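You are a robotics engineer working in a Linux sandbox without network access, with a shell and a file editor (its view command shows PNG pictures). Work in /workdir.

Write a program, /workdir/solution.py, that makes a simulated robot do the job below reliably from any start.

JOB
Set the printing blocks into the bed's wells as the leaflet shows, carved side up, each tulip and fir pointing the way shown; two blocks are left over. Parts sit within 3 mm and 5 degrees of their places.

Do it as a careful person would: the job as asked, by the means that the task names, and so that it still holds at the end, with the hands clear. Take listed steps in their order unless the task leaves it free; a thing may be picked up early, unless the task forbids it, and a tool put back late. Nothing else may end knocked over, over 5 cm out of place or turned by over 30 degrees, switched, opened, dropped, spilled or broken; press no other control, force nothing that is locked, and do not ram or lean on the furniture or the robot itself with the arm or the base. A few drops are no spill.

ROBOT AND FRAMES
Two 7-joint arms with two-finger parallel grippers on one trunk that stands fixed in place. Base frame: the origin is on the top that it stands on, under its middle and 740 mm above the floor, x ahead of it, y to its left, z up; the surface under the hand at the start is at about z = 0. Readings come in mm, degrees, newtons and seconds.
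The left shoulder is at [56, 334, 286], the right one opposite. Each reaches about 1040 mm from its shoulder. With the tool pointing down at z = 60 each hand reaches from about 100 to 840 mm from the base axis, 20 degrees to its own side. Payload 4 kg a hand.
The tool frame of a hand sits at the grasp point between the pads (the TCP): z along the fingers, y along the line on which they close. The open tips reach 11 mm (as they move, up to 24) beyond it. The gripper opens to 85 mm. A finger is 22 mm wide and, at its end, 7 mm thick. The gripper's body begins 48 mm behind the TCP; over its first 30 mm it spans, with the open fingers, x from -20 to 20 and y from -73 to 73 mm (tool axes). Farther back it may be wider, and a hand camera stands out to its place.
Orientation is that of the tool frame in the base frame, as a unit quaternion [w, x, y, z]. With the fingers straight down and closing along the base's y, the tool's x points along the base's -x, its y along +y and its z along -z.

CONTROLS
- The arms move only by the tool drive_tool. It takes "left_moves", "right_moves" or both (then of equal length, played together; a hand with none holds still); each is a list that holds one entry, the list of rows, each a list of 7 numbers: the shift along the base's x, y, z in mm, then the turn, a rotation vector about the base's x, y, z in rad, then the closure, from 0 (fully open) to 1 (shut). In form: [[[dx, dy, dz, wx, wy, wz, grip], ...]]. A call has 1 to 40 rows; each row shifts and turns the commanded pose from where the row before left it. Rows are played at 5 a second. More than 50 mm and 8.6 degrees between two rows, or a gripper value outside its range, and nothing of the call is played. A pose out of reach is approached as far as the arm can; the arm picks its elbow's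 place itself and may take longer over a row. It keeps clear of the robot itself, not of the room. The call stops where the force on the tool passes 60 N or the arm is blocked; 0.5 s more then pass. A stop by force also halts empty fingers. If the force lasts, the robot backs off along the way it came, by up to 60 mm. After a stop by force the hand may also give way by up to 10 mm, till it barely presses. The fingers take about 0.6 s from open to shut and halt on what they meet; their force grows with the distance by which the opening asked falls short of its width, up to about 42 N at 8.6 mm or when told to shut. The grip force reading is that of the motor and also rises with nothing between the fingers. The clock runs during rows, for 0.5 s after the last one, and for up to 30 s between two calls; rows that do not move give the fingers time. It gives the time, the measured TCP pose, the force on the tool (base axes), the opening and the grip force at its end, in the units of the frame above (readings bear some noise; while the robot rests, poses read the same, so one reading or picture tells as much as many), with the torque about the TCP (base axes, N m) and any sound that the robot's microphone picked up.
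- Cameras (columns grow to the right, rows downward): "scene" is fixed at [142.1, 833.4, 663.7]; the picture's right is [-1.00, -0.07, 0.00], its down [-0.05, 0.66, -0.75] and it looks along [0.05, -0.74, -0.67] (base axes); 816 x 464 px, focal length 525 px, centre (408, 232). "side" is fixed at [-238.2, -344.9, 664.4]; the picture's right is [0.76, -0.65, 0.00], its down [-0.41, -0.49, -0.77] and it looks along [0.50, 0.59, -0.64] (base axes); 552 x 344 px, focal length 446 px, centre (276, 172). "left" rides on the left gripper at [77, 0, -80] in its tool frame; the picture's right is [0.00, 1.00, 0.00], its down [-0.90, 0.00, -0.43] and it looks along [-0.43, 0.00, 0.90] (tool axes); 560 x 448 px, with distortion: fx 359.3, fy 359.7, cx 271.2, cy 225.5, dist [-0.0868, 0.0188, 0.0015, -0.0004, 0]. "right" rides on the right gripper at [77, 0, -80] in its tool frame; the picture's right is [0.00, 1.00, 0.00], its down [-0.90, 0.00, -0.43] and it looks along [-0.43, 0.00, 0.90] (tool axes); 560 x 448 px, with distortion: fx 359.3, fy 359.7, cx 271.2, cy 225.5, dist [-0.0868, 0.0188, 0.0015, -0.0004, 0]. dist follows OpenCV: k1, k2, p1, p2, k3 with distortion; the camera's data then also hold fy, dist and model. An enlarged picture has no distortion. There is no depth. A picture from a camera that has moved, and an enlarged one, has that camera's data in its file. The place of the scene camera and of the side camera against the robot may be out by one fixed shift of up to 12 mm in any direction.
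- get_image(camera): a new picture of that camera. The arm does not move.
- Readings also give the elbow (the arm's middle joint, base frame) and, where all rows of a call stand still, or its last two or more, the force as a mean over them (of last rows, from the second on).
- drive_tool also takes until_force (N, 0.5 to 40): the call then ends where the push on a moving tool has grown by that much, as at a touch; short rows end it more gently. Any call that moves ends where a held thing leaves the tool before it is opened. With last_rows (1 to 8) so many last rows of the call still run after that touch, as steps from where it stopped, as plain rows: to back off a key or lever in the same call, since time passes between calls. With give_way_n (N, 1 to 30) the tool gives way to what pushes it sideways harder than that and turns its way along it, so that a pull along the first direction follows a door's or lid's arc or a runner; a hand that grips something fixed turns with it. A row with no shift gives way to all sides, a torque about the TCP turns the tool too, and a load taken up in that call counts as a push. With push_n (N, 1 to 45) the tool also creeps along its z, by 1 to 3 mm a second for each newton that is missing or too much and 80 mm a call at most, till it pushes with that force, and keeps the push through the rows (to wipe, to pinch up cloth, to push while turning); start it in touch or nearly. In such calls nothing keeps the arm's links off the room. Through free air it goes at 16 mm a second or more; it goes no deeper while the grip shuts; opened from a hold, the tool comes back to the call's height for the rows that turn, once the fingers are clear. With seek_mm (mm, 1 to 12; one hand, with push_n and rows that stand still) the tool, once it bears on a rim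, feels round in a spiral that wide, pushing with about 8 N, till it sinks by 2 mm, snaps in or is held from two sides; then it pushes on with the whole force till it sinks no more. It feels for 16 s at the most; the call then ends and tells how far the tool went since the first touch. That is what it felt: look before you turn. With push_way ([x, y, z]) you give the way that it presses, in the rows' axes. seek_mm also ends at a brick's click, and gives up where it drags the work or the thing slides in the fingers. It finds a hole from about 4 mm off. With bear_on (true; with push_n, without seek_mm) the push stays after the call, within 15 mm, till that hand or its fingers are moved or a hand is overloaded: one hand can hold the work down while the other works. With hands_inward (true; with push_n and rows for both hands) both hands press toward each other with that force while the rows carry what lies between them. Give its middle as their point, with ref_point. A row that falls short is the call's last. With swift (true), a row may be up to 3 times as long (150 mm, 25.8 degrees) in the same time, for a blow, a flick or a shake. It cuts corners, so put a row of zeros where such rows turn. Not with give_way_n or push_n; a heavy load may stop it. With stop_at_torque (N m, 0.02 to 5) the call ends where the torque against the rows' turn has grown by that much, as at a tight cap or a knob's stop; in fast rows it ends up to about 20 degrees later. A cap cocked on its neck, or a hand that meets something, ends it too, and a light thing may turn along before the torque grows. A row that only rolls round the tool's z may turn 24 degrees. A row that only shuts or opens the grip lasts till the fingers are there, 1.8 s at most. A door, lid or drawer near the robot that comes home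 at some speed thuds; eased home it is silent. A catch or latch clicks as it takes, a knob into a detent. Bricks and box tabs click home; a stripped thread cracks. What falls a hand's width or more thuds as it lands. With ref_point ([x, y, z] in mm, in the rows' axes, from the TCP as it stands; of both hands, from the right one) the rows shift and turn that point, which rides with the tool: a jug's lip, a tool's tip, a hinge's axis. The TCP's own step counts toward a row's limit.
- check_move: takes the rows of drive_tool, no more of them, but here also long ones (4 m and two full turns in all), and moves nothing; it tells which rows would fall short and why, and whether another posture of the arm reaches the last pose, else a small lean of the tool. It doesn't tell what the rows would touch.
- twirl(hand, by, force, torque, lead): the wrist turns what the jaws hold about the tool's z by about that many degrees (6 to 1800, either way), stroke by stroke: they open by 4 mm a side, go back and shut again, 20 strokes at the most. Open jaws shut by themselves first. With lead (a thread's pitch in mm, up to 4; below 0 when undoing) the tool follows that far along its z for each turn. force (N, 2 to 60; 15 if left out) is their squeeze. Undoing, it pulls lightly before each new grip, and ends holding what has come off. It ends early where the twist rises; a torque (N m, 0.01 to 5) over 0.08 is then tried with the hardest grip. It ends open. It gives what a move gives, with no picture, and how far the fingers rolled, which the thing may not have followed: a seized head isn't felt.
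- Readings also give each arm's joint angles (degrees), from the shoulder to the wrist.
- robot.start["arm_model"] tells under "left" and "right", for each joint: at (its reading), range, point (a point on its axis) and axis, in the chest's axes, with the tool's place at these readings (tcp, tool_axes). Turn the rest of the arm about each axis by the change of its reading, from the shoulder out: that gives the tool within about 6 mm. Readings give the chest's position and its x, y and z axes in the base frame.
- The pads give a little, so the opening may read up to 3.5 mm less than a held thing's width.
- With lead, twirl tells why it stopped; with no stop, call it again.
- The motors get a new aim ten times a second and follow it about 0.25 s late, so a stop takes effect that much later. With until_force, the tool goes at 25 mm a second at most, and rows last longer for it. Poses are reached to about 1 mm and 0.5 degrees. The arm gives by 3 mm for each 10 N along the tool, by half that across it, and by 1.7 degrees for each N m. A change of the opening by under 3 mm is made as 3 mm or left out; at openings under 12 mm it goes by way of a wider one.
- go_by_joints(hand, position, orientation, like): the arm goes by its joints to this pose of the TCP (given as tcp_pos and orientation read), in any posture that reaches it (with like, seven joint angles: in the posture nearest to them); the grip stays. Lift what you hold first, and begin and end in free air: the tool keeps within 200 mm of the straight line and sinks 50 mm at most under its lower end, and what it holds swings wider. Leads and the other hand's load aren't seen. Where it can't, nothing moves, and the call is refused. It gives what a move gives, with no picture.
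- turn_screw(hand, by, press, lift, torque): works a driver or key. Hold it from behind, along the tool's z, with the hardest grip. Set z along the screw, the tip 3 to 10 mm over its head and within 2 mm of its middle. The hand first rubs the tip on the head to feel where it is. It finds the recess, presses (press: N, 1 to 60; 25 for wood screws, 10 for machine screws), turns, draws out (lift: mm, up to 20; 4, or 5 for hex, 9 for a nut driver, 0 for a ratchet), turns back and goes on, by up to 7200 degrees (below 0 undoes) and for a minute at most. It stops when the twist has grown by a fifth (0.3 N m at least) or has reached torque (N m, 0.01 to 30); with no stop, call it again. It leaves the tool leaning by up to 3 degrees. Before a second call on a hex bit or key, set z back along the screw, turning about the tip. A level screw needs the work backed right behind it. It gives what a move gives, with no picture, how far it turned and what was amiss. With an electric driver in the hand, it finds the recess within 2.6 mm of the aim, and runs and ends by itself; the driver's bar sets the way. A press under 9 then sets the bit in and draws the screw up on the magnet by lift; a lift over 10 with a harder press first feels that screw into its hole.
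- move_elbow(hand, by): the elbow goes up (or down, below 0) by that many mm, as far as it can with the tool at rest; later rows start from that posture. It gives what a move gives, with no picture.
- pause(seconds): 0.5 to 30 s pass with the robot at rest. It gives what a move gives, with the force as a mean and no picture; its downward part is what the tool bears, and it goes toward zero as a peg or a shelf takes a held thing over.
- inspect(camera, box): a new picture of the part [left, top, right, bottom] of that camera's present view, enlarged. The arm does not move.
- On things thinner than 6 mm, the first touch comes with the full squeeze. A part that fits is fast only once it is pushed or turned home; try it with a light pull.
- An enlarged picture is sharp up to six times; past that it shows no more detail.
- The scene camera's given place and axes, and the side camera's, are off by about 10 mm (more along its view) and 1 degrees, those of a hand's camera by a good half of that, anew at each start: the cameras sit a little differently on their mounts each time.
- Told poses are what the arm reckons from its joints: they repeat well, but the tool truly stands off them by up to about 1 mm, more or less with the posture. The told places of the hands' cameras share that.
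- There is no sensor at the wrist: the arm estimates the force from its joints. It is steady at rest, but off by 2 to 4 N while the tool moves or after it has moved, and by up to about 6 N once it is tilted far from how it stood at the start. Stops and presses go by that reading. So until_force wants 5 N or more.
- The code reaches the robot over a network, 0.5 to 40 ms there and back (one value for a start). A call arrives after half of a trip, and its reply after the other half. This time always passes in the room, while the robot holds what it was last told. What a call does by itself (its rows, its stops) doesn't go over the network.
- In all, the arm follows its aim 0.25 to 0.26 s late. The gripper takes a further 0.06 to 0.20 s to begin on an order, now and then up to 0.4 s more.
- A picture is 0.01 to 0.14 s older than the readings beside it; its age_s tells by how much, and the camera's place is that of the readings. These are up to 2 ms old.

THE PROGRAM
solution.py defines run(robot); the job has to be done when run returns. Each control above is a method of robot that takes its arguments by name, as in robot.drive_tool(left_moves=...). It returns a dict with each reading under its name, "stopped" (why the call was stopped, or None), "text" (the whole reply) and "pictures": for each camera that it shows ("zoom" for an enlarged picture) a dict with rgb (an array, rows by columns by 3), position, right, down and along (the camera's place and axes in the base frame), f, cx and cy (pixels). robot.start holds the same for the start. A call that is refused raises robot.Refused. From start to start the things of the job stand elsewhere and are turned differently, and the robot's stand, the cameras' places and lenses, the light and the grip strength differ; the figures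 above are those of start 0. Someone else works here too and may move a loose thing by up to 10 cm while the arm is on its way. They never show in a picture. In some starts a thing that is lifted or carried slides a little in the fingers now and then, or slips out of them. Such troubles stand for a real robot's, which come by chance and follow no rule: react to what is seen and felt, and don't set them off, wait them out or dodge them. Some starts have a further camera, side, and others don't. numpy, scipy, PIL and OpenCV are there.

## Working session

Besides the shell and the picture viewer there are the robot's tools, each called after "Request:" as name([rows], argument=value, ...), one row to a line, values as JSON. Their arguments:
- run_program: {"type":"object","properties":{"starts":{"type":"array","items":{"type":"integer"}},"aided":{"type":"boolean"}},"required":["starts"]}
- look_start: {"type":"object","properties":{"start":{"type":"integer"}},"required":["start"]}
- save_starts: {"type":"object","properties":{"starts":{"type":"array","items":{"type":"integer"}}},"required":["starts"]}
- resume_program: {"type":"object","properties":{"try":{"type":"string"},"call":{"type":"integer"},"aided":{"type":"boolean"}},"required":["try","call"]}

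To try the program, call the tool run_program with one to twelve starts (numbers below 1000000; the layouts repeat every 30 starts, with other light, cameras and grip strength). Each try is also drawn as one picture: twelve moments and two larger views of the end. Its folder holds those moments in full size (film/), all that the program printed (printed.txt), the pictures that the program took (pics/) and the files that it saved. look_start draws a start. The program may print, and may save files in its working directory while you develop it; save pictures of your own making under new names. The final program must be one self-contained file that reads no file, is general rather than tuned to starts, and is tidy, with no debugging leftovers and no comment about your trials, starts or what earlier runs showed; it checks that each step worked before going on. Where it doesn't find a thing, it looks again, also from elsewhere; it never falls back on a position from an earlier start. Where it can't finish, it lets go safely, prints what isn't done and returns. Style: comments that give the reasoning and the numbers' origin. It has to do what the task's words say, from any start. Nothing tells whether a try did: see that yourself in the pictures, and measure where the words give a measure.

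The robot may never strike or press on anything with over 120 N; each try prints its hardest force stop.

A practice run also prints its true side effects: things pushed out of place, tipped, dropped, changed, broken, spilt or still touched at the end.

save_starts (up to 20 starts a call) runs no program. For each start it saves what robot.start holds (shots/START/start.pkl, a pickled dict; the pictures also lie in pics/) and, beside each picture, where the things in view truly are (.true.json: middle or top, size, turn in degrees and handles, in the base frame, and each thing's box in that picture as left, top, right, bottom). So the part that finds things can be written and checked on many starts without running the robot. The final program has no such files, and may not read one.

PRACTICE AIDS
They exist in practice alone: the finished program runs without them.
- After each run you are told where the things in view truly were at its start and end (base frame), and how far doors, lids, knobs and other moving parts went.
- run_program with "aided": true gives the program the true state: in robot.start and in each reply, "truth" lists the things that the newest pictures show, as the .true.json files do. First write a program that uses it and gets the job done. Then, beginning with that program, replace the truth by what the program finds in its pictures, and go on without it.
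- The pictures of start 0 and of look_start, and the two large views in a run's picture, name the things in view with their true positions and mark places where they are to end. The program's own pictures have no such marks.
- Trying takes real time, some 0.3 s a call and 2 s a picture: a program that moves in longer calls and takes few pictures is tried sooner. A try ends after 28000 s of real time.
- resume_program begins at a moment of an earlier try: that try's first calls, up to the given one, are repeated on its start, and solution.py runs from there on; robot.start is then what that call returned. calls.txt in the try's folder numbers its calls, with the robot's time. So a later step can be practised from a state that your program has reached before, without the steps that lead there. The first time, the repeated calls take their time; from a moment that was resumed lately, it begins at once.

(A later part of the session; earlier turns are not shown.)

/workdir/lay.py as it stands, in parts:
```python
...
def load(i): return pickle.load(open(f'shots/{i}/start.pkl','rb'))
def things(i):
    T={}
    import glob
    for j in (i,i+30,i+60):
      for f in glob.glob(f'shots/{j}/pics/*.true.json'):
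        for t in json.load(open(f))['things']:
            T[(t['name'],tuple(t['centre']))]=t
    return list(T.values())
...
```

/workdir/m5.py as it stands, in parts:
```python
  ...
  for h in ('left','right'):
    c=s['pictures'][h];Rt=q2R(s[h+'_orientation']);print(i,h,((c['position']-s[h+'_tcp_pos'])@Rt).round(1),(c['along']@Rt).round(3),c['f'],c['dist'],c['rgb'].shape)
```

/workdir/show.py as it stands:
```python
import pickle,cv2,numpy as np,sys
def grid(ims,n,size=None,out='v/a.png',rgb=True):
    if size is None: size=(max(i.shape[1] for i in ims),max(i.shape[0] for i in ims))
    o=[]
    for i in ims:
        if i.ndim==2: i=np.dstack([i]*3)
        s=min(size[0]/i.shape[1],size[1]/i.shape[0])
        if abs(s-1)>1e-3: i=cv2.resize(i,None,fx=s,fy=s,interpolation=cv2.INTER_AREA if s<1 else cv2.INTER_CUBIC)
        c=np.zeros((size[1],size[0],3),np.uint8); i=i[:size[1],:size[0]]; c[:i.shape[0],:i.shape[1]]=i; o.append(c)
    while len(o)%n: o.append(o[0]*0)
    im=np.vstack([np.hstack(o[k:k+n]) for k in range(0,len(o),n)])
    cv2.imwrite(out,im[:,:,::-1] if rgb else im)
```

View /workdir/v/a.png

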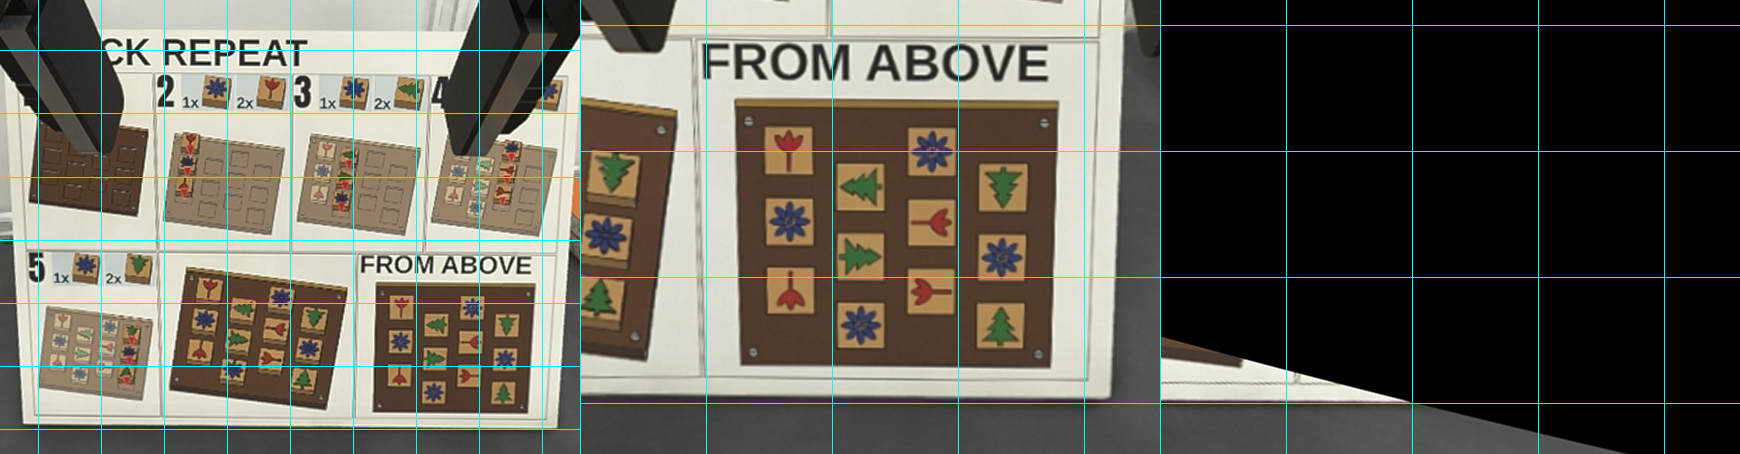

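```bash
mkdir -p /workdir/src; cd /workdir
cat > src/a_base.py <<'E'
"""Set the printing blocks into the bed's wells as the leaflet shows.

The program finds the bed and the leaflet, reads the leaflet's FROM ABOVE panel, and fills the
wells column by column, the order of the leaflet's steps. A well has only 0.5 mm of play a side,
so each hand camera is first calibrated on the bed, and block and well are measured in one picture
just before the block goes in. A block that no single grasp can take to its well is first moved to
a free spot. Lengths are in mm, angles in degrees, poses are 4 x 4 matrices in the base frame.
"""
from collections import namedtuple
from functools import cached_property, lru_cache
from itertools import islice, product

import cv2
import numpy as np
from scipy.optimize import least_squares
from scipy.spatial.transform import Rotation

# ---- The things of the job, as measured in calibrated close-ups and by touch ----

# Block frame: origin in the middle of the bottom face, x the way the motif points, z up.
BLOCK_HALF, BODY_TOP, MOTIF_TOP = 19.0, 23.0, 26.0
# Left half of each motif's outline, from its tip back; the rosette is eight such petals.
HALF_OUTLINE = {
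    "tulip": [(15.9, 0), (15.0, 1.15), (12.9, 2.35), (10.4, 3.15), (8.6, 3.4), (11.2, 6.65),
              (12.25, 9.05), (12.3, 10.35), (11.1, 10.7), (8.2, 10.15), (4.7, 8.45), (2.1, 6.4),
              (0.15, 3.85), (-1.1, 1.35), (-15.9, 1.35)],
    "fir": [(16.3, 0), (5.4, 7.0), (5.4, 3.5), (-3.1, 10.9), (-3.1, 4.9), (-12.0, 14.9),
            (-12.0, 2.05), (-16.5, 2.05)],
    "rosette": [(15.95, 0), (15.3, 1.05), (13.55, 2.1), (11.2, 2.85), (8.5, 2.85), (5.8, 2.05),
                (4.3, 1.05), (3.6, 0)],
    "lozenge": [(15.5, 0), (0, 15.5), (-15.5, 0)],
}
# The colour channel in which a motif is darkest against the pale wood.
MOTIF_CHANNEL = {"tulip": 1, "fir": 0, "rosette": 0, "lozenge": 2}
# A quarter turn leaves these motifs as they are.
FOURFOLD = ("rosette", "lozenge")

# Bed frame: origin on the table under the middle of the wells, x toward the brass strip.
BED_TOP, WELL_FLOOR, WELL_HALF, PITCH = 20.0, 12.0, 19.5, 56.0
BED_BACK, BED_FRONT, BED_SIDE = -104.0, 110.0, 125.0
# Four columns of three from left to right, every second one dropped by half a pitch.
WELLS = [((1.25 - row - column % 2 / 2) * PITCH, (1.5 - column) * PITCH)
         for column in range(4) for row in range(3)]
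# The wall stands some 465 mm behind the bed's middle, and a picture frame juts out from it.
WALL = 430.0

# Leaflet frame: origin in the middle of the sheet's foot, x away from the reader, z up.
SHEET_HALF, SHEET_LENGTH, SHEET_SLANT = 210.0, 306.0, 60.0
PANEL = (66.0, -124.0)  # middle of the FROM ABOVE panel: up the sheet, and to the left


class Trouble(Exception):
    """A step has not worked; the text says which."""


# ---- Poses ----

def turn(axes, degrees):
    return Rotation.from_euler(axes, degrees, degrees=True).as_matrix()


def frame(rotation=np.eye(3), position=(0.0, 0.0, 0.0)):
    """A pose, or a stack of them."""
    rotation, position = np.asarray(rotation), np.asarray(position)
    pose = np.zeros(np.broadcast_shapes(rotation.shape[:-2], position.shape[:-1]) + (4, 4))
    pose[..., :3, :3], pose[..., :3, 3], pose[..., 3, 3] = rotation, position, 1.0
    return pose


def level(x, y, z=0.0, yaw=0.0):
    c, s = np.cos(np.radians(yaw)), np.sin(np.radians(yaw))
    return np.array([[c, -s, 0, x], [s, c, 0, y], [0, 0, 1, z], [0, 0, 0, 1.0]])


def nudge(six):
    """The pose of a shift and a rotation vector in degrees."""
    return frame(Rotation.from_rotvec(six[3:], degrees=True).as_matrix(), six[:3])


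def raised(pose, by):
    return level(0, 0, by) @ pose


def carry(pose, points):
    """Points of a frame (or of a stack of frames) in the frame's parent."""
    points = np.asarray(points, float)
    if pose.ndim == 2:
        return points @ pose[:3, :3].T + pose[:3, 3]
    return points @ np.swapaxes(pose[:, :3, :3], 1, 2) + pose[:, None, :3, 3]


inverse = np.linalg.inv


def norm(vectors):
    return np.sqrt(np.sum(np.square(vectors), axis=-1))


def unit(vectors):
    return vectors / (norm(vectors)[..., None] + 1e-9)


def wrap(degrees, period=360.0):
    return (degrees + period / 2) % period - period / 2


def bearing(vector):
    return np.degrees(np.arctan2(vector[..., 1], vector[..., 0]))


def yaw_of(pose):
    return bearing(pose[..., :3, 0])


def tilt_of(pose):
    return np.degrees(np.arccos(np.clip(pose[2, 2], -1, 1)))


def apart(one, other):
    """How far two poses are apart, seen from above."""
    return norm(one[:2, 3] - other[:2, 3])


def lattice(xs, ys, z=0.0):
    x, y = np.meshgrid(xs, ys, indexing="ij")
    return np.stack([x, y, np.full(x.shape, z)], axis=-1)


def corners(low, high):
    return np.array(list(product(*zip(low, high))), float)


BLOCK_CORNERS = corners((-BLOCK_HALF, -BLOCK_HALF, 0), (BLOCK_HALF, BLOCK_HALF, MOTIF_TOP))


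def over_bed(bed, points, margin=0.0):
    local = carry(inverse(bed), points)
    return ((local[..., 0] > BED_BACK - margin) & (local[..., 0] < BED_FRONT + margin)
            & (abs(local[..., 1]) < BED_SIDE + margin))


def sheet_of(leaflet):
    """The printed side's frame: x up the sheet, y to the reader's left, z out of the paper."""
    return leaflet @ frame(turn("y", -SHEET_SLANT))


E
cat > src/b_vision.py <<'E'
# ---- Pictures ----

class View:
    """A picture and its camera; `mount` takes the camera's told pose to its true one."""

    def __init__(self, picture, mount=np.eye(4)):
        self.rgb = np.ascontiguousarray(picture["rgb"])
        axes = np.array([picture["right"], picture["down"], picture["along"]]).T
        self.told = frame(Rotation.from_matrix(axes).as_matrix(), picture["position"])
        self.pose = self.told @ mount
        self.focal = np.array([picture["f"], picture.get("fy", picture["f"])], float)
        self.centre = np.array([picture["cx"], picture["cy"]], float)
        self.dist = np.array(picture.get("dist", np.zeros(5)), float)
        self.size = np.array(self.rgb.shape[1::-1])

    def pixels(self, points, pose=None):
        pose = self.pose if pose is None else pose
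        local = (np.asarray(points, float) - pose[:3, 3]) @ pose[:3, :3]
        depth = np.maximum(local[..., 2], 1e-3)
        x, y = local[..., 0] / depth, local[..., 1] / depth
        k1, k2, p1, p2, k3 = self.dist
        r2 = np.minimum(x * x + y * y, 1.5)  # the lens model folds over far outside the picture
        radial = 1 + r2 * (k1 + r2 * (k2 + r2 * k3))
        x, y = np.clip(x, -5, 5), np.clip(y, -5, 5)
        bent = np.stack([x * radial + 2 * p1 * x * y + p2 * (r2 + 2 * x * x),
                         y * radial + 2 * p2 * x * y + p1 * (r2 + 2 * y * y)], axis=-1)
        return bent * self.focal + self.centre

    def on_plane(self, pixel, z):
        """The point at height z that a pixel shows, or None where it looks over the horizon."""
        plain = ((np.asarray(pixel, float) - self.centre) / self.focal).reshape(1, 1, 2)
        ray = self.pose[:3, :3] @ [*cv2.undistortPoints(plain, np.eye(3), self.dist).ravel(), 1]
        return self.pose[:3, 3] + ray * (z - self.pose[2, 3]) / ray[2] if ray[2] < -0.1 else None

    def shows(self, points, border=0):
        pixels = self.pixels(points)
        return np.all((pixels >= border) & (pixels <= self.size - 1 - border), axis=-1)

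    def sample(self, image, points):
        """An image of this view at a grid of points in space; zero outside the picture."""
        return pick_up(image, self.pixels(points), cv2.INTER_LINEAR)

    def blot(self, solids):
        """A mask of the pixels that convex solids, given by their corners, hide."""
        mask = np.zeros(self.rgb.shape[:2], np.uint8)
        for solid in solids:
            cv2.fillConvexPoly(mask, cv2.convexHull(self.pixels(solid).astype(np.int32)), 1)
        return cv2.dilate(mask, np.ones((7, 7), np.uint8))

    @cached_property
    def tones(self):
        """log(R/G) and log(B/G) less the colour cast, and the brightness over the table's."""
        logs = np.log(cv2.GaussianBlur(self.rgb.astype(np.float32), (0, 0), 0.6) + 8)
        red, blue = logs[..., 0] - logs[..., 1], logs[..., 2] - logs[..., 1]
        bright = np.exp(logs.max(axis=2))
        grey = (np.hypot(red, blue) < 0.16) & (bright > 50) & (bright < 240)
        if grey.mean() > 0.05:
            red, blue = red - np.median(red[grey]), blue - np.median(blue[grey])
        # The table is the darker part of what is grey; paper, wall and arms are far paler.
        table = grey & (bright < 165)
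        return red, blue, bright / (np.median(bright[table]) if table.mean() > 0.03 else 100.0)

    @cached_property
    def masks(self):
        """Colour classes. Typical (red, blue) tones: tulip (0.9, -0.1), fir (-0.5, -0.5), rosette
        (-0.25, 0.55), lozenge (0.15, -0.9), block wood (0.15, -0.3), bed (0.35, -0.3)."""
        red, blue, bright = self.tones
        grey = np.hypot(red, blue) < 0.14
        classes = {
            "tulip": (red > 0.48) & (red + blue > 0.25),
            "fir": (red < -0.15) & (blue < -0.2),
            "rosette": (blue > 0.2) & (blue - red > 0.36),
            "lozenge": (blue < -0.6) & (red > -0.05) & (red < 0.1 - 0.2 * blue) & (bright > 1.4),
            "wood": (red > -0.02) & (red < 0.4) & (blue < -0.1) & (red + blue < 0.03) & (bright > 1.2),
            "brown": (red > 0.17) & (red < 0.7) & (blue < -0.06) & (red + blue > -0.12),
            "table": grey & (bright > 0.45) & (bright < 1.45),
            "white": (np.hypot(red, blue) < 0.2) & (bright > 1.5),
        }
        return {name: mask.astype(np.float32) for name, mask in classes.items()}

    def shade(self, channel):
        """One colour channel, smoothed for finding edges."""
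        return cv2.GaussianBlur(self.rgb[..., channel].astype(np.float32), (0, 0), 0.8)


def pick_up(image, pixels, interpolation):
    return cv2.remap(image, np.clip(pixels, -9, 9999).astype(np.float32), None, interpolation)


def likeness(samples, templates):
    """Correlation of sample vectors with template vectors."""
    centred = [unit(a - a.mean(axis=-1, keepdims=True)) for a in (samples, templates)]
    return centred[0] @ centred[1].T


# ---- Fitting known outlines to edges ----

def find_edges(view, shade, points, normals, up, reach, hidden=None):
    """Look for a dark-to-bright step along each outline point's normal, within `reach` pixels.

    Returns which points have one, and a function that measures in pixels how far the (moved)
    points lie from the steps found.
    """
    pixels = view.pixels(points)
    along = view.pixels(points + np.cross(up, normals)) - pixels
    across = unit(along[:, ::-1] * [-1, 1])
    across *= np.sign(np.sum((view.pixels(points + normals) - pixels) * across, axis=1))[:, None]
    offsets = np.arange(-reach - 0.5, reach + 0.6, 0.25)
    lines = pixels[:, None] + offsets[:, None] * across[:, None]
    profile = sum(pick_up(shade, lines + side * along[:, None], cv2.INTER_CUBIC)
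                  for side in (-0.5, 0, 0.5)) / 3
    slope = profile[:, 4:] - profile[:, :-4]
    rows = np.arange(len(points))
    best = slope.argmax(axis=1)
    inner = np.clip(best, 1, slope.shape[1] - 2)
    before, peak, after = (slope[rows, inner + k] for k in (-1, 0, 1))
    offset = offsets[inner + 2] + 0.125 * (before - after) / np.minimum(before - 2 * peak + after, -1e-6)
    found = (best == inner) & (peak > 0.03 * profile.mean(axis=1)) & view.shows(points, reach + 4)
    if hidden is not None:
        found &= pick_up(hidden, pixels[None], cv2.INTER_NEAREST)[0] == 0
    steps, across = (pixels + offset[:, None] * across)[found], across[found]
    return found, lambda moved, pose=None: np.sum((view.pixels(moved[found], pose) - steps) * across, axis=1)


def settle(misses, start, spread, reach):
    """Robust least squares on edge misses, with each unknown held to zero within its spread."""
    spread = np.asarray(spread, float)

    def residuals(values):
        miss = misses(values) / (0.15 * reach)
        # Cauchy loss on the misses only; 0.4 because neighbouring points share their errors.
        return np.concatenate([0.4 * np.sign(miss) * np.sqrt(np.log1p(miss * miss)), values / spread])

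    return least_squares(residuals, start, x_scale=spread, method="lm", max_nfev=12 * (len(spread) + 1)).x


@lru_cache(None)
def motif_parts(kind):
    half = np.array(HALF_OUTLINE[kind], float)
    outline = np.vstack([half, half[::-1] * [1, -1]])
    if kind != "rosette":
        return [outline]
    return [outline @ turn("z", 45 * k)[:2, :2] for k in range(8)]


@lru_cache(None)
def motif_raster(kind):
    """The motif at 0.1 mm a pixel; rows run along x and columns along y, from -30 mm."""
    raster = np.zeros((601, 601), np.uint8)
    for part in motif_parts(kind):
        cv2.fillPoly(raster, [np.round(part[:, ::-1] * 10 + 300).astype(np.int32)], 1)
    if kind == "rosette":
        cv2.circle(raster, (300, 300), 26, 1, -1)
    return raster


def on_motif(kind, points):
    index = np.clip(np.round(points[..., :2] * 10 + 300).astype(int), 0, 600)
    return motif_raster(kind)[index[..., 0], index[..., 1]] > 0


@lru_cache(None)
def motif_edges(kind):
    """Points about 1.5 mm apart along the motif's outline, and their outward normals."""
    points, normals = [], []
    for part in motif_parts(kind):
        for start, end in zip(part, np.roll(part, -1, axis=0)):
            count = int(norm(end - start) / 1.5)
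            for share in (np.arange(count) + 1) / (count + 1):
                points.append([*(start + share * (end - start)), 0])
                normals.append([*unit((end - start)[::-1] * [1, -1]), 0])
    return np.array(points), np.array(normals)


def motif_silhouette(kind, eye):
    """The outline points of the raised motif that an eye (block frame) sees against the wood."""
    points, normals = motif_edges(kind)
    slant = (eye - points)[:, :2] / max(eye[2] - MOTIF_TOP, 1.0)
    # A flank that faces the eye shows, so there the silhouette runs along the flank's foot.
    height = np.where(np.sum(slant * normals[:, :2], axis=1) > 0, BODY_TOP, MOTIF_TOP)
    beside = points[:, :2] + normals[:, :2]
    free = np.ones(len(points), bool)
    for z in np.linspace(MOTIF_TOP, BODY_TOP, 4):
        ray = beside + slant * (z - height)[:, None]
        free &= ~on_motif(kind, ray)
    free &= abs(ray).max(axis=1) < BLOCK_HALF - 1
    return np.column_stack([points[:, :2], height])[free], normals[free]


def fit_block(view, kind, guess, spread, reaches=(4, 2.5, 1.5)):
    """Refine a block's pose; `spread` tells how far it may be off (shift and turn, own axes).

    Returns the pose and the share of the motif's outline that lies on an edge of the picture.
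    """
    shade = view.shade(MOTIF_CHANNEL[kind])
    values = np.zeros(7)  # the last is a swelling of the outline, which takes up blur and glare
    for reach in reaches:
        pose = guess @ nudge(values[:6])
        points, normals = motif_silhouette(kind, carry(inverse(pose), view.pose[:3, 3]))
        if len(points) < 12:
            return pose, 0.0
        _, miss = find_edges(view, shade, carry(pose, points + values[6] * normals),
                             normals @ pose[:3, :3].T, pose[:3, 2], reach)

        def misses(v):
            return miss(carry(guess @ nudge(v[:6]), points + v[6] * normals))

        values = settle(misses, values, [*spread, 0.25], reach)
    return guess @ nudge(values[:6]), np.sum(abs(misses(values)) < 0.7) / len(points)


# Each well's rim as points with normals that lead out of the well, which is the darker side.
RIM_NORMALS = np.repeat([(1.0, 0, 0), (0, 1, 0), (-1, 0, 0), (0, -1, 0)], 7, axis=0)
RIM_POINTS = (WELL_HALF * RIM_NORMALS + [0, 0, BED_TOP]
              + np.tile(np.linspace(-15, 15, 7), 4)[:, None] * np.cross([0, 0, 1], RIM_NORMALS))


def fit_bed(views, bed, spread, reaches, solids=()):
    """Fit the wells' rims in views of one camera, leaving out what the solids hide.

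    `spread` is for the bed's x, y and yaw, and for a shift and turn of the camera on its mount.
    Returns the bed's pose, that change of the mount, and how many rim points lie on edges.
    """
    points = np.vstack([RIM_POINTS + [x, y, 0] for x, y in WELLS])
    normals = np.tile(RIM_NORMALS, (len(WELLS), 1))
    shades, hidden = [view.shade(0) for view in views], [view.blot(solids) for view in views]
    origins = [view.pose for view in views]

    def unpack(v):
        return bed @ level(v[0], v[1], 0, v[2]), nudge(v[3:]) if len(v) > 3 else np.eye(4)

    def misses(v):
        pose, mount = unpack(v)
        return np.concatenate([miss(carry(pose, points), origin @ mount)
                               for (_, miss), origin in zip(edges, origins)])

    values = np.zeros(len(spread))
    for reach in reaches:
        pose, mount = unpack(values)
        for view, origin in zip(views, origins):
            view.pose = origin @ mount
        edges = [find_edges(view, shade, carry(pose, points), normals @ pose[:3, :3].T, pose[:3, 2], reach, mask)
                 for view, shade, mask in zip(views, shades, hidden)]
        values = settle(misses, values, spread, reach)
    return *unpack(values), int(np.sum(abs(misses(values)) < 0.7))


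# ---- Finding things without a first guess ----

PATCH = lattice(np.arange(-26.0, 27), np.arange(-26.0, 27))
PATCH_RIM = (norm(PATCH) > 18) & (norm(PATCH) < 26)
PATCH_YAWS = np.arange(0.0, 360, 5)


@lru_cache(None)
def block_templates(kind):
    """For each yaw: the motif and the top face in a patch centred on the motif, and that centre."""
    centre = np.array([*(np.argwhere(motif_raster(kind)).mean(axis=0) / 10 - 30), 0])
    local = [PATCH @ turn("z", yaw) + centre for yaw in PATCH_YAWS]
    motifs = [cv2.GaussianBlur(on_motif(kind, p).astype(np.float32), (0, 0), 1.0).ravel() for p in local]
    tops = [(abs(p).max(axis=-1) < BLOCK_HALF)[PATCH_RIM].astype(np.float32) for p in local]
    return np.array(motifs), np.array(tops), centre


def motif_blobs(view):
    """(kind, pixel, area in pixels) of each patch of a motif's colour."""
    for kind in HALF_OUTLINE:
        mask = view.masks[kind].astype(np.uint8)
        _, labels, stats, _ = cv2.connectedComponentsWithStats(
            cv2.morphologyEx(mask, cv2.MORPH_CLOSE, np.ones((5, 5), np.uint8)))
        for label, (left, top, width, height, area) in enumerate(stats):
            if label and area >= 12:
                window = np.s_[top:top + height, left:left + width]
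                own = np.argwhere((labels[window] == label) & (mask[window] > 0))
                if len(own) >= 10:
                    yield kind, own.mean(axis=0)[::-1] + [left, top], len(own)


def match_block(view, kind, middle):
    """The upright block that best explains a motif centred at a point, and its score (to 1)."""
    motifs, tops, centre = block_templates(kind)
    patch = cv2.GaussianBlur(view.sample(view.masks[kind], PATCH + middle), (0, 0), 0.8)
    motif_score = likeness(patch.ravel(), motifs)
    # The square top face tells the yaw where the motif can't: a rosette repeats every 45 degrees.
    face = view.sample(view.masks["wood"] * view.tones[2], PATCH + middle - [0, 0, 1.5])
    face_score = likeness(face[PATCH_RIM], tops)
    best = np.argmax(motif_score + 0.5 * face_score)
    pose = level(middle[0], middle[1], middle[2] - (BODY_TOP + MOTIF_TOP) / 2, PATCH_YAWS[best])
    return pose @ frame(position=-centre), motif_score[best] if face_score[best] > 0.25 else 0.0


def best_placement(layers, kernels, origin, cell, yaws):
    """Slide and turn kernels (functions of local x, y) over top-down maps; the best pose and score."""
    reach = np.arange(-260 // cell, 260 // cell + 1) * cell
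    grid = lattice(reach, reach)
    best = (-np.inf, None)
    for yaw in yaws:
        local = grid @ turn("z", yaw)
        score = sum(cv2.filter2D(layer, -1, kernel(local[..., 0], local[..., 1]).astype(np.float32),
                                 borderType=cv2.BORDER_CONSTANT) for layer, kernel in zip(layers, kernels))
        index = np.unravel_index(score.argmax(), score.shape)
        if score[index] > best[0]:
            best = (score[index], level(*(origin + cell * np.array(index)), 0, yaw))
    return best[1], best[0]


def top_down(views, name, middle, half, cell, z):
    """The share of views in which each cell of a square at height z has a colour class."""
    steps = np.arange(-half, half + 1, cell)
    grid = lattice(middle[0] + steps, middle[1] + steps, z)
    shown = sum(view.shows(grid) for view in views)
    return (sum(view.sample(view.masks[name], grid) for view in views) / np.maximum(shown, 1)).astype(np.float32)


def find_bed(views, middle, half, cell, yaws):
    """The bed is a brown rectangle with bare table round it. Score 2 is a perfect match."""
    def inside(x, y, margin=0):
        return (x > BED_BACK - margin) & (x < -BED_BACK + margin) & (abs(y) < BED_SIDE + margin)

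    def brown(x, y):
        ring = inside(x, y, 30) & ~inside(x, y)
        return inside(x, y) / inside(x, y).sum() - ring / ring.sum()

    layers = [top_down(views, name, middle, half, cell, BED_TOP) for name in ("brown", "table")]
    return best_placement(layers, [brown, lambda x, y: -brown(x, y)], np.subtract(middle, half), cell, yaws)


def with_brass_ahead(views, bed):
    """The wells look alike after a half turn, so the yellow strip has to tell the bed's way."""
    strip = lattice(np.arange(92.0, 124, 2), np.arange(-100.0, 101, 5), BED_TOP)

    def yellowness(pose):
        total = 0.0
        for view in views:
            red, blue, _ = view.tones
            total += view.sample(np.maximum(-blue - red - 0.15, 0), carry(pose, strip)).mean(axis=1).max()
        return total

    return max((bed, bed @ level(0, 0, 0, 180)), key=yellowness)


def find_leaflet(views, middle, half, cell, yaws):
    """The sheet's foot is a white line with table before it and beyond its ends. Score up to 2."""
    def white(x, y):
        paper = (x > 0) & (x < 14) & (abs(y) < SHEET_HALF)
        before = (x < 0) & (x > -14) & (abs(y) < SHEET_HALF)
        beyond = (abs(x - 4) < 8) & (abs(y) > SHEET_HALF) & (abs(y) < SHEET_HALF + 40)
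        return paper / paper.sum() - 0.75 * before / before.sum() - 0.25 * beyond / beyond.sum()

    layers = [top_down(views, name, middle, half, cell, 0.0) for name in ("white", "table")]
    return best_placement(layers, [white, lambda x, y: -white(x, y)], np.subtract(middle, half), cell, yaws)


def read_panel(view, leaflet):
    """Each well's (kind, yaw in the bed frame) from the FROM ABOVE panel, or None if unclear."""
    steps = np.arange(-95, 95, 0.5)
    grid = carry(sheet_of(leaflet), lattice(PANEL[0] + steps, PANEL[1] + steps))
    # The panel is the dark rectangle round the expected place; opening takes off text and rules.
    palest = view.sample(view.rgb.min(axis=2).astype(np.float32), grid)
    dark = (palest < 0.65 * np.percentile(palest, 90)).astype(np.uint8)
    dark = cv2.morphologyEx(dark, cv2.MORPH_OPEN, np.ones((9, 9), np.uint8))
    shapes = [shape for shape in cv2.findContours(dark, cv2.RETR_LIST, cv2.CHAIN_APPROX_SIMPLE)[0]
              if cv2.pointPolygonTest(shape, (len(steps) / 2,) * 2, False) > 0 and cv2.contourArea(shape) > 35000]
    if not shapes:
        return None
    quad = cv2.approxPolyDP(cv2.convexHull(min(shapes, key=cv2.contourArea)), 12, True)[:, 0, ::-1]
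    if len(quad) != 4:
        return None
    ahead, left = (quad > quad.mean(axis=0)).T
    model = np.column_stack([np.where(ahead, BED_FRONT, BED_BACK), np.where(left, BED_SIDE, -BED_SIDE)])
    to_picture = cv2.getPerspectiveTransform(model.astype(np.float32),
                                             view.pixels(grid[quad[:, 0], quad[:, 1]]).astype(np.float32))
    cell = lattice(np.arange(-19.0, 20), np.arange(-19.0, 20))
    choices = [(kind, yaw) for kind in ("tulip", "fir") for yaw in (0, 90, 180, 270)] + [("rosette", 0)]
    pattern = []
    for well in WELLS:
        pixels = cv2.perspectiveTransform(lattice(np.arange(-23.0, 24), np.arange(-23.0, 24))[..., :2] + well,
                                          to_picture)
        scores = [cv2.matchTemplate(cv2.GaussianBlur(pick_up(view.masks[kind], pixels, cv2.INTER_LINEAR), (0, 0), 1),
                                    cv2.GaussianBlur(on_motif(kind, cell @ turn("z", yaw)).astype(np.float32), (0, 0), 1),
                                    cv2.TM_CCOEFF_NORMED).max() for kind, yaw in choices]
        second, first = np.sort(scores)[-2:]
        if first < 0.7 or first - second < 0.08:
            return None
        pattern.append(choices[np.argmax(scores)])
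    return pattern


E
cat > t1.py <<'E'
import time,pickle,json
exec(open('src/a_base.py').read()+open('src/b_vision.py').read())
from lay import load,things
from show import grid
beds={}
for i in list(range(34))+[60,61]:
    s=load(i); t=time.time()
    V=[View(p) for n,p in s['pictures'].items() if n!='side' or i%2==0]
    bed,sc=find_bed(V,(350,0),600,6,np.arange(-90,90,4)); bed=with_brass_ahead(V,bed); t1=time.time()-t
    lf,ls=find_leaflet(V,carry(bed,(190,0,0))[:2],450,5,yaw_of(bed)+np.arange(-40,41,3)); t2=time.time()-t
    T=things(i%30); L=[t for t in T if t['name']=='leaflet'][0]; Lt=level(*L['centre'][:2],0,L['yaw']+90)@level(-96,0)
    e=inverse(Lt)@lf
    lz=[carry(inverse(bed),t['centre']).round()[:2].tolist() for t in T if 'loz' in t['name']][:1]
    print(i,bed[:2,3],round(yaw_of(bed)),'%.2f'%sc,'leaf err',e[:2,3].round(),round(yaw_of(e)),'%.2f'%ls,'rel',(inverse(bed)@Lt)[:2,3].round(),round(yaw_of(inverse(bed)@Lt)),lz,'%.1f %.1f'%(t1,t2))
    beds[i]=bed
pickle.dump(beds,open('beds.pkl','wb'))
E
python3 t1.py
```

```text
0 [302. 150.] -2 1.49 leaf err [ 6. -2.] 1 1.37 rel [167. -83.] -8 [[-11.0, 180.0]] 0.7 0.8
1 [392. 240.] -46 1.39 leaf err [-431.  -80.] -23 0.88 rel [211.  -3.] -8 [[-14.0, 183.0]] 0.3 0.4
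2 [-172.  390.] -2 0.91 leaf err [-409.  221.] 9 0.80 rel [ 647. -334.] 5 [[474.0, -144.0]] 0.3 0.5
3 [386. 258.] -46 1.29 leaf err [-24.  28.] 0 0.78 rel [174. -98.] 2 [[3.0, 175.0]] 0.3 0.4
4 [308. 138.] -2 1.41 leaf err [  5. -11.] 1 1.24 rel [199. -48.] -5 [[-18.0, 191.0]] 0.3 0.5
5 [302.  36.] 2 1.60 leaf err [-7. 16.] 0 1.47 rel [180.  74.] -1 [] 0.3 0.4
6 [290. 144.] 2 1.30 leaf err [-6.  7.] 0 1.10 rel [219. 107.] -7 [[16.0, 258.0]] 0.3 0.5
7 [ 332. -186.] 46 1.51 leaf err [-2. 16.] 0 1.32 rel [219.  72.] 2 [[-3.0, 196.0]] 0.3 0.4
8 [ 386. -252.] 46 1.38 leaf err [-4. -9.] 1 0.78 rel [ 199. -104.] -5 [[5.0, 182.0]] 0.5 0.8
9 [308. 156.] -2 1.53 leaf err [-2.  2.] 0 1.06 rel [199.  88.] -1 [[-20.0, 245.0]] 0.4 0.6
10 [ 338. -168.] 42 1.19 leaf err [-5.  0.] 0 0.64 rel [167.  57.] -16 [[-33.0, 186.0]] 0.3 0.5
11 [392. 252.] -46 1.23 leaf err [  2. -18.] -1 0.90 rel [167.  -8.] 15 [[-5.0, 175.0]] 0.3 0.4
12 [392. 246.] -46 1.03 leaf err [  0. -11.] -1 0.87 rel [189. -32.] 6 [[-11.0, 251.0]] 0.3 0.5
13 [290.  60.] -2 1.49 leaf err [ 3. 10.] -2 1.14 rel [195. -19.] -11 [[-1.0, 220.0]] 0.3 0.4
14 [290.  36.] 2 1.10 leaf err [ 4. 14.] -3 0.91 rel [ 164. -113.] 5 [[14.0, 194.0]] 0.3 0.5
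15 [302.  60.] -2 1.54 leaf err [-5.  7.] 1 1.32 rel [ 184. -112.] 1 [[-11.0, 170.0]] 0.3 0.4
16 [332.  66.] 2 1.19 leaf err [0. 2.] 0 0.74 rel [162.  49.] 5 [[-29.0, 165.0]] 0.3 0.5
17 [320. 144.] 2 1.65 leaf err [ 3. -5.] -1 1.01 rel [170. -69.] 0 [[-16.0, 187.0]] 0.3 0.5
18 [296. 126.] 2 1.28 leaf err [0. 1.] 1 1.07 rel [190.  24.] -8 [[8.0, 204.0]] 0.3 0.5
19 [ 386. -252.] 54 1.34 leaf err [-6. 33.] 0 1.11 rel [202. -75.] -10 [[31.0, 178.0]] 0.3 0.4
20 [ 314. -186.] 46 1.44 leaf err [-9. -1.] 2 1.20 rel [ 196. -111.] 9 [] 0.3 0.5
21 [392. 234.] -46 1.29 leaf err [ 5. -3.] -1 1.41 rel [190. -64.] 0 [[-19.0, 259.0]] 0.3 0.4
22 [302. 138.] 2 1.48 leaf err [-5. -6.] -1 1.48 rel [ 151. -123.] -6 [[2.0, 192.0]] 0.3 0.5
23 [302. 144.] -2 1.03 leaf err [-2. -7.] -2 1.02 rel [165.  11.] 13 [[-11.0, 186.0]] 0.3 0.5
24 [ 326. -180.] 46 1.54 leaf err [  5. -73.] 5 0.77 rel [ 168. -107.] -3 [] 0.4 0.5
25 [-196. -480.] 178 0.83 leaf err [-581. -306.] -174 0.69 rel [-702. -520.] 176 [] 0.3 0.4
26 [284. 156.] -2 1.14 leaf err [-14.  13.] -2 0.63 rel [223.  84.] 7 [[7.0, 174.0]] 0.3 0.5
27 [314.  60.] 2 1.56 leaf err [-6. -7.] 1 0.80 rel [172.  79.] 10 [] 0.3 0.5
28 [ 254. -240.] 46 1.23 leaf err [3. 3.] -1 1.05 rel [204. -21.] 6 [] 0.5 0.7
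29 [-166. -480.] 2 0.95 leaf err [-395. -412.] 16 1.06 rel [656. 424.] -5 [] 0.4 0.5
30 [302. 150.] -2 1.17 leaf err [-0. 32.] -2 0.99 rel [167. -83.] -8 [[-11.0, 180.0]] 0.3 0.5
31 [392. 264.] -46 1.46 leaf err [-12.  36.] -5 0.82 rel [228. -19.] -8 [[3.0, 166.0]] 0.3 0.4
32 [308.  18.] -2 0.99 leaf err [ -1. -13.] 0 1.20 rel [154.  21.] 5 [[-18.0, 211.0]] 0.3 0.5
33 [392. 246.] -46 1.60 leaf err [-5. -5.] 0 1.25 rel [161. -94.] 2 [[-9.0, 179.0]] 0.3 0.4
60 [302. 132.] 2 1.33 leaf err [-4. -4.] -1 1.30 rel [162. -76.] -12 [[2.0, 198.0]] 0.3 0.5
61 [392. 240.] -46 1.46 leaf err [3. 7.] -2 0.89 rel [211.  -3.] -8 [[-14.0, 183.0]] 0.3 0.5
```

```bash
cd /workdir && ls && cat src/a_base.py
```

```text
beds.pkl
col.py
lay.py
m.npy
m1.py
m2.py
m3.py
m4.py
m5.py
pics
pole.py
rect.py
runs
sheet.py
shots
show.py
solution.py
src
start0
t1.py
v
xl.py
"""Set the printing blocks into the bed's wells as the leaflet shows.

The program finds the bed and the leaflet, reads the leaflet's FROM ABOVE panel, and fills the
wells column by column, the order of the leaflet's steps. A well has only 0.5 mm of play a side,
so each hand camera is first calibrated on the bed, and block and well are measured in one picture
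just before the block goes in. A block that no single grasp can take to its well is first moved to
a free spot. Lengths are in mm, angles in degrees, poses are 4 x 4 matrices in the base frame.
"""
from collections import namedtuple
from functools import cached_property, lru_cache
from itertools import islice, product

import cv2
import numpy as np
from scipy.optimize import least_squares
from scipy.spatial.transform import Rotation

# ---- The things of the job, as measured in calibrated close-ups and by touch ----

# Block frame: origin in the middle of the bottom face, x the way the motif points, z up.
BLOCK_HALF, BODY_TOP, MOTIF_TOP = 19.0, 23.0, 26.0
# Left half of each motif's outline, from its tip back; the rosette is eight such petals.
HALF_OUTLINE = {
    "tulip": [(15.9, 0), (15.0, 1.15), (12.9, 2.35), (10.4, 3.15), (8.6, 3.4), (11.2, 6.65),
              (12.25, 9.05), (12.3, 10.35), (11.1, 10.7), (8.2, 10.15), (4.7, 8.45), (2.1, 6.4),
              (0.15, 3.85), (-1.1, 1.35), (-15.9, 1.35)],
    "fir": [(16.3, 0), (5.4, 7.0), (5.4, 3.5), (-3.1, 10.9), (-3.1, 4.9), (-12.0, 14.9),
            (-12.0, 2.05), (-16.5, 2.05)],
    "rosette": [(15.95, 0), (15.3, 1.05), (13.55, 2.1), (11.2, 2.85), (8.5, 2.85), (5.8, 2.05),
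                (4.3, 1.05), (3.6, 0)],
    "lozenge": [(15.5, 0), (0, 15.5), (-15.5, 0)],
}
# The colour channel in which a motif is darkest against the pale wood.
MOTIF_CHANNEL = {"tulip": 1, "fir": 0, "rosette": 0, "lozenge": 2}
# A quarter turn leaves these motifs as they are.
FOURFOLD = ("rosette", "lozenge")

# Bed frame: origin on the table under the middle of the wells, x toward the brass strip.
BED_TOP, WELL_FLOOR, WELL_HALF, PITCH = 20.0, 12.0, 19.5, 56.0
BED_BACK, BED_FRONT, BED_SIDE = -104.0, 110.0, 125.0
# Four columns of three from left to right, every second one dropped by half a pitch.
WELLS = [((1.25 - row - column % 2 / 2) * PITCH, (1.5 - column) * PITCH)
         for column in range(4) for row in range(3)]
# The wall stands some 465 mm behind the bed's middle, and a picture frame juts out from it.
WALL = 430.0

# Leaflet frame: origin in the middle of the sheet's foot, x away from the reader, z up.
SHEET_HALF, SHEET_LENGTH, SHEET_SLANT = 210.0, 306.0, 60.0
PANEL = (66.0, -124.0)  # middle of the FROM ABOVE panel: up the sheet, and to the left


class Trouble(Exception):
    """A step has not worked; the text says which."""


# ---- Poses ----

def turn(axes, degrees):
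    return Rotation.from_euler(axes, degrees, degrees=True).as_matrix()


def frame(rotation=np.eye(3), position=(0.0, 0.0, 0.0)):
    """A pose, or a stack of them."""
    rotation, position = np.asarray(rotation), np.asarray(position)
    pose = np.zeros(np.broadcast_shapes(rotation.shape[:-2], position.shape[:-1]) + (4, 4))
    pose[..., :3, :3], pose[..., :3, 3], pose[..., 3, 3] = rotation, position, 1.0
    return pose


def level(x, y, z=0.0, yaw=0.0):
    c, s = np.cos(np.radians(yaw)), np.sin(np.radians(yaw))
    return np.array([[c, -s, 0, x], [s, c, 0, y], [0, 0, 1, z], [0, 0, 0, 1.0]])


def nudge(six):
    """The pose of a shift and a rotation vector in degrees."""
    return frame(Rotation.from_rotvec(six[3:], degrees=True).as_matrix(), six[:3])


def raised(pose, by):
    return level(0, 0, by) @ pose


def carry(pose, points):
    """Points of a frame (or of a stack of frames) in the frame's parent."""
    points = np.asarray(points, float)
    if pose.ndim == 2:
        return points @ pose[:3, :3].T + pose[:3, 3]
    return points @ np.swapaxes(pose[:, :3, :3], 1, 2) + pose[:, None, :3, 3]


inverse = np.linalg.inv


def norm(vectors):
    return np.sqrt(np.sum(np.square(vectors), axis=-1))


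def unit(vectors):
    return vectors / (norm(vectors)[..., None] + 1e-9)


def wrap(degrees, period=360.0):
    return (degrees + period / 2) % period - period / 2


def bearing(vector):
    return np.degrees(np.arctan2(vector[..., 1], vector[..., 0]))


def yaw_of(pose):
    return bearing(pose[..., :3, 0])


def tilt_of(pose):
    return np.degrees(np.arccos(np.clip(pose[2, 2], -1, 1)))


def apart(one, other):
    """How far two poses are apart, seen from above."""
    return norm(one[:2, 3] - other[:2, 3])


def lattice(xs, ys, z=0.0):
    x, y = np.meshgrid(xs, ys, indexing="ij")
    return np.stack([x, y, np.full(x.shape, z)], axis=-1)


def corners(low, high):
    return np.array(list(product(*zip(low, high))), float)


BLOCK_CORNERS = corners((-BLOCK_HALF, -BLOCK_HALF, 0), (BLOCK_HALF, BLOCK_HALF, MOTIF_TOP))


def over_bed(bed, points, margin=0.0):
    local = carry(inverse(bed), points)
    return ((local[..., 0] > BED_BACK - margin) & (local[..., 0] < BED_FRONT + margin)
            & (abs(local[..., 1]) < BED_SIDE + margin))


def sheet_of(leaflet):
    """The printed side's frame: x up the sheet, y to the reader's left, z out of the paper."""
    return leaflet @ frame(turn("y", -SHEET_SLANT))
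```

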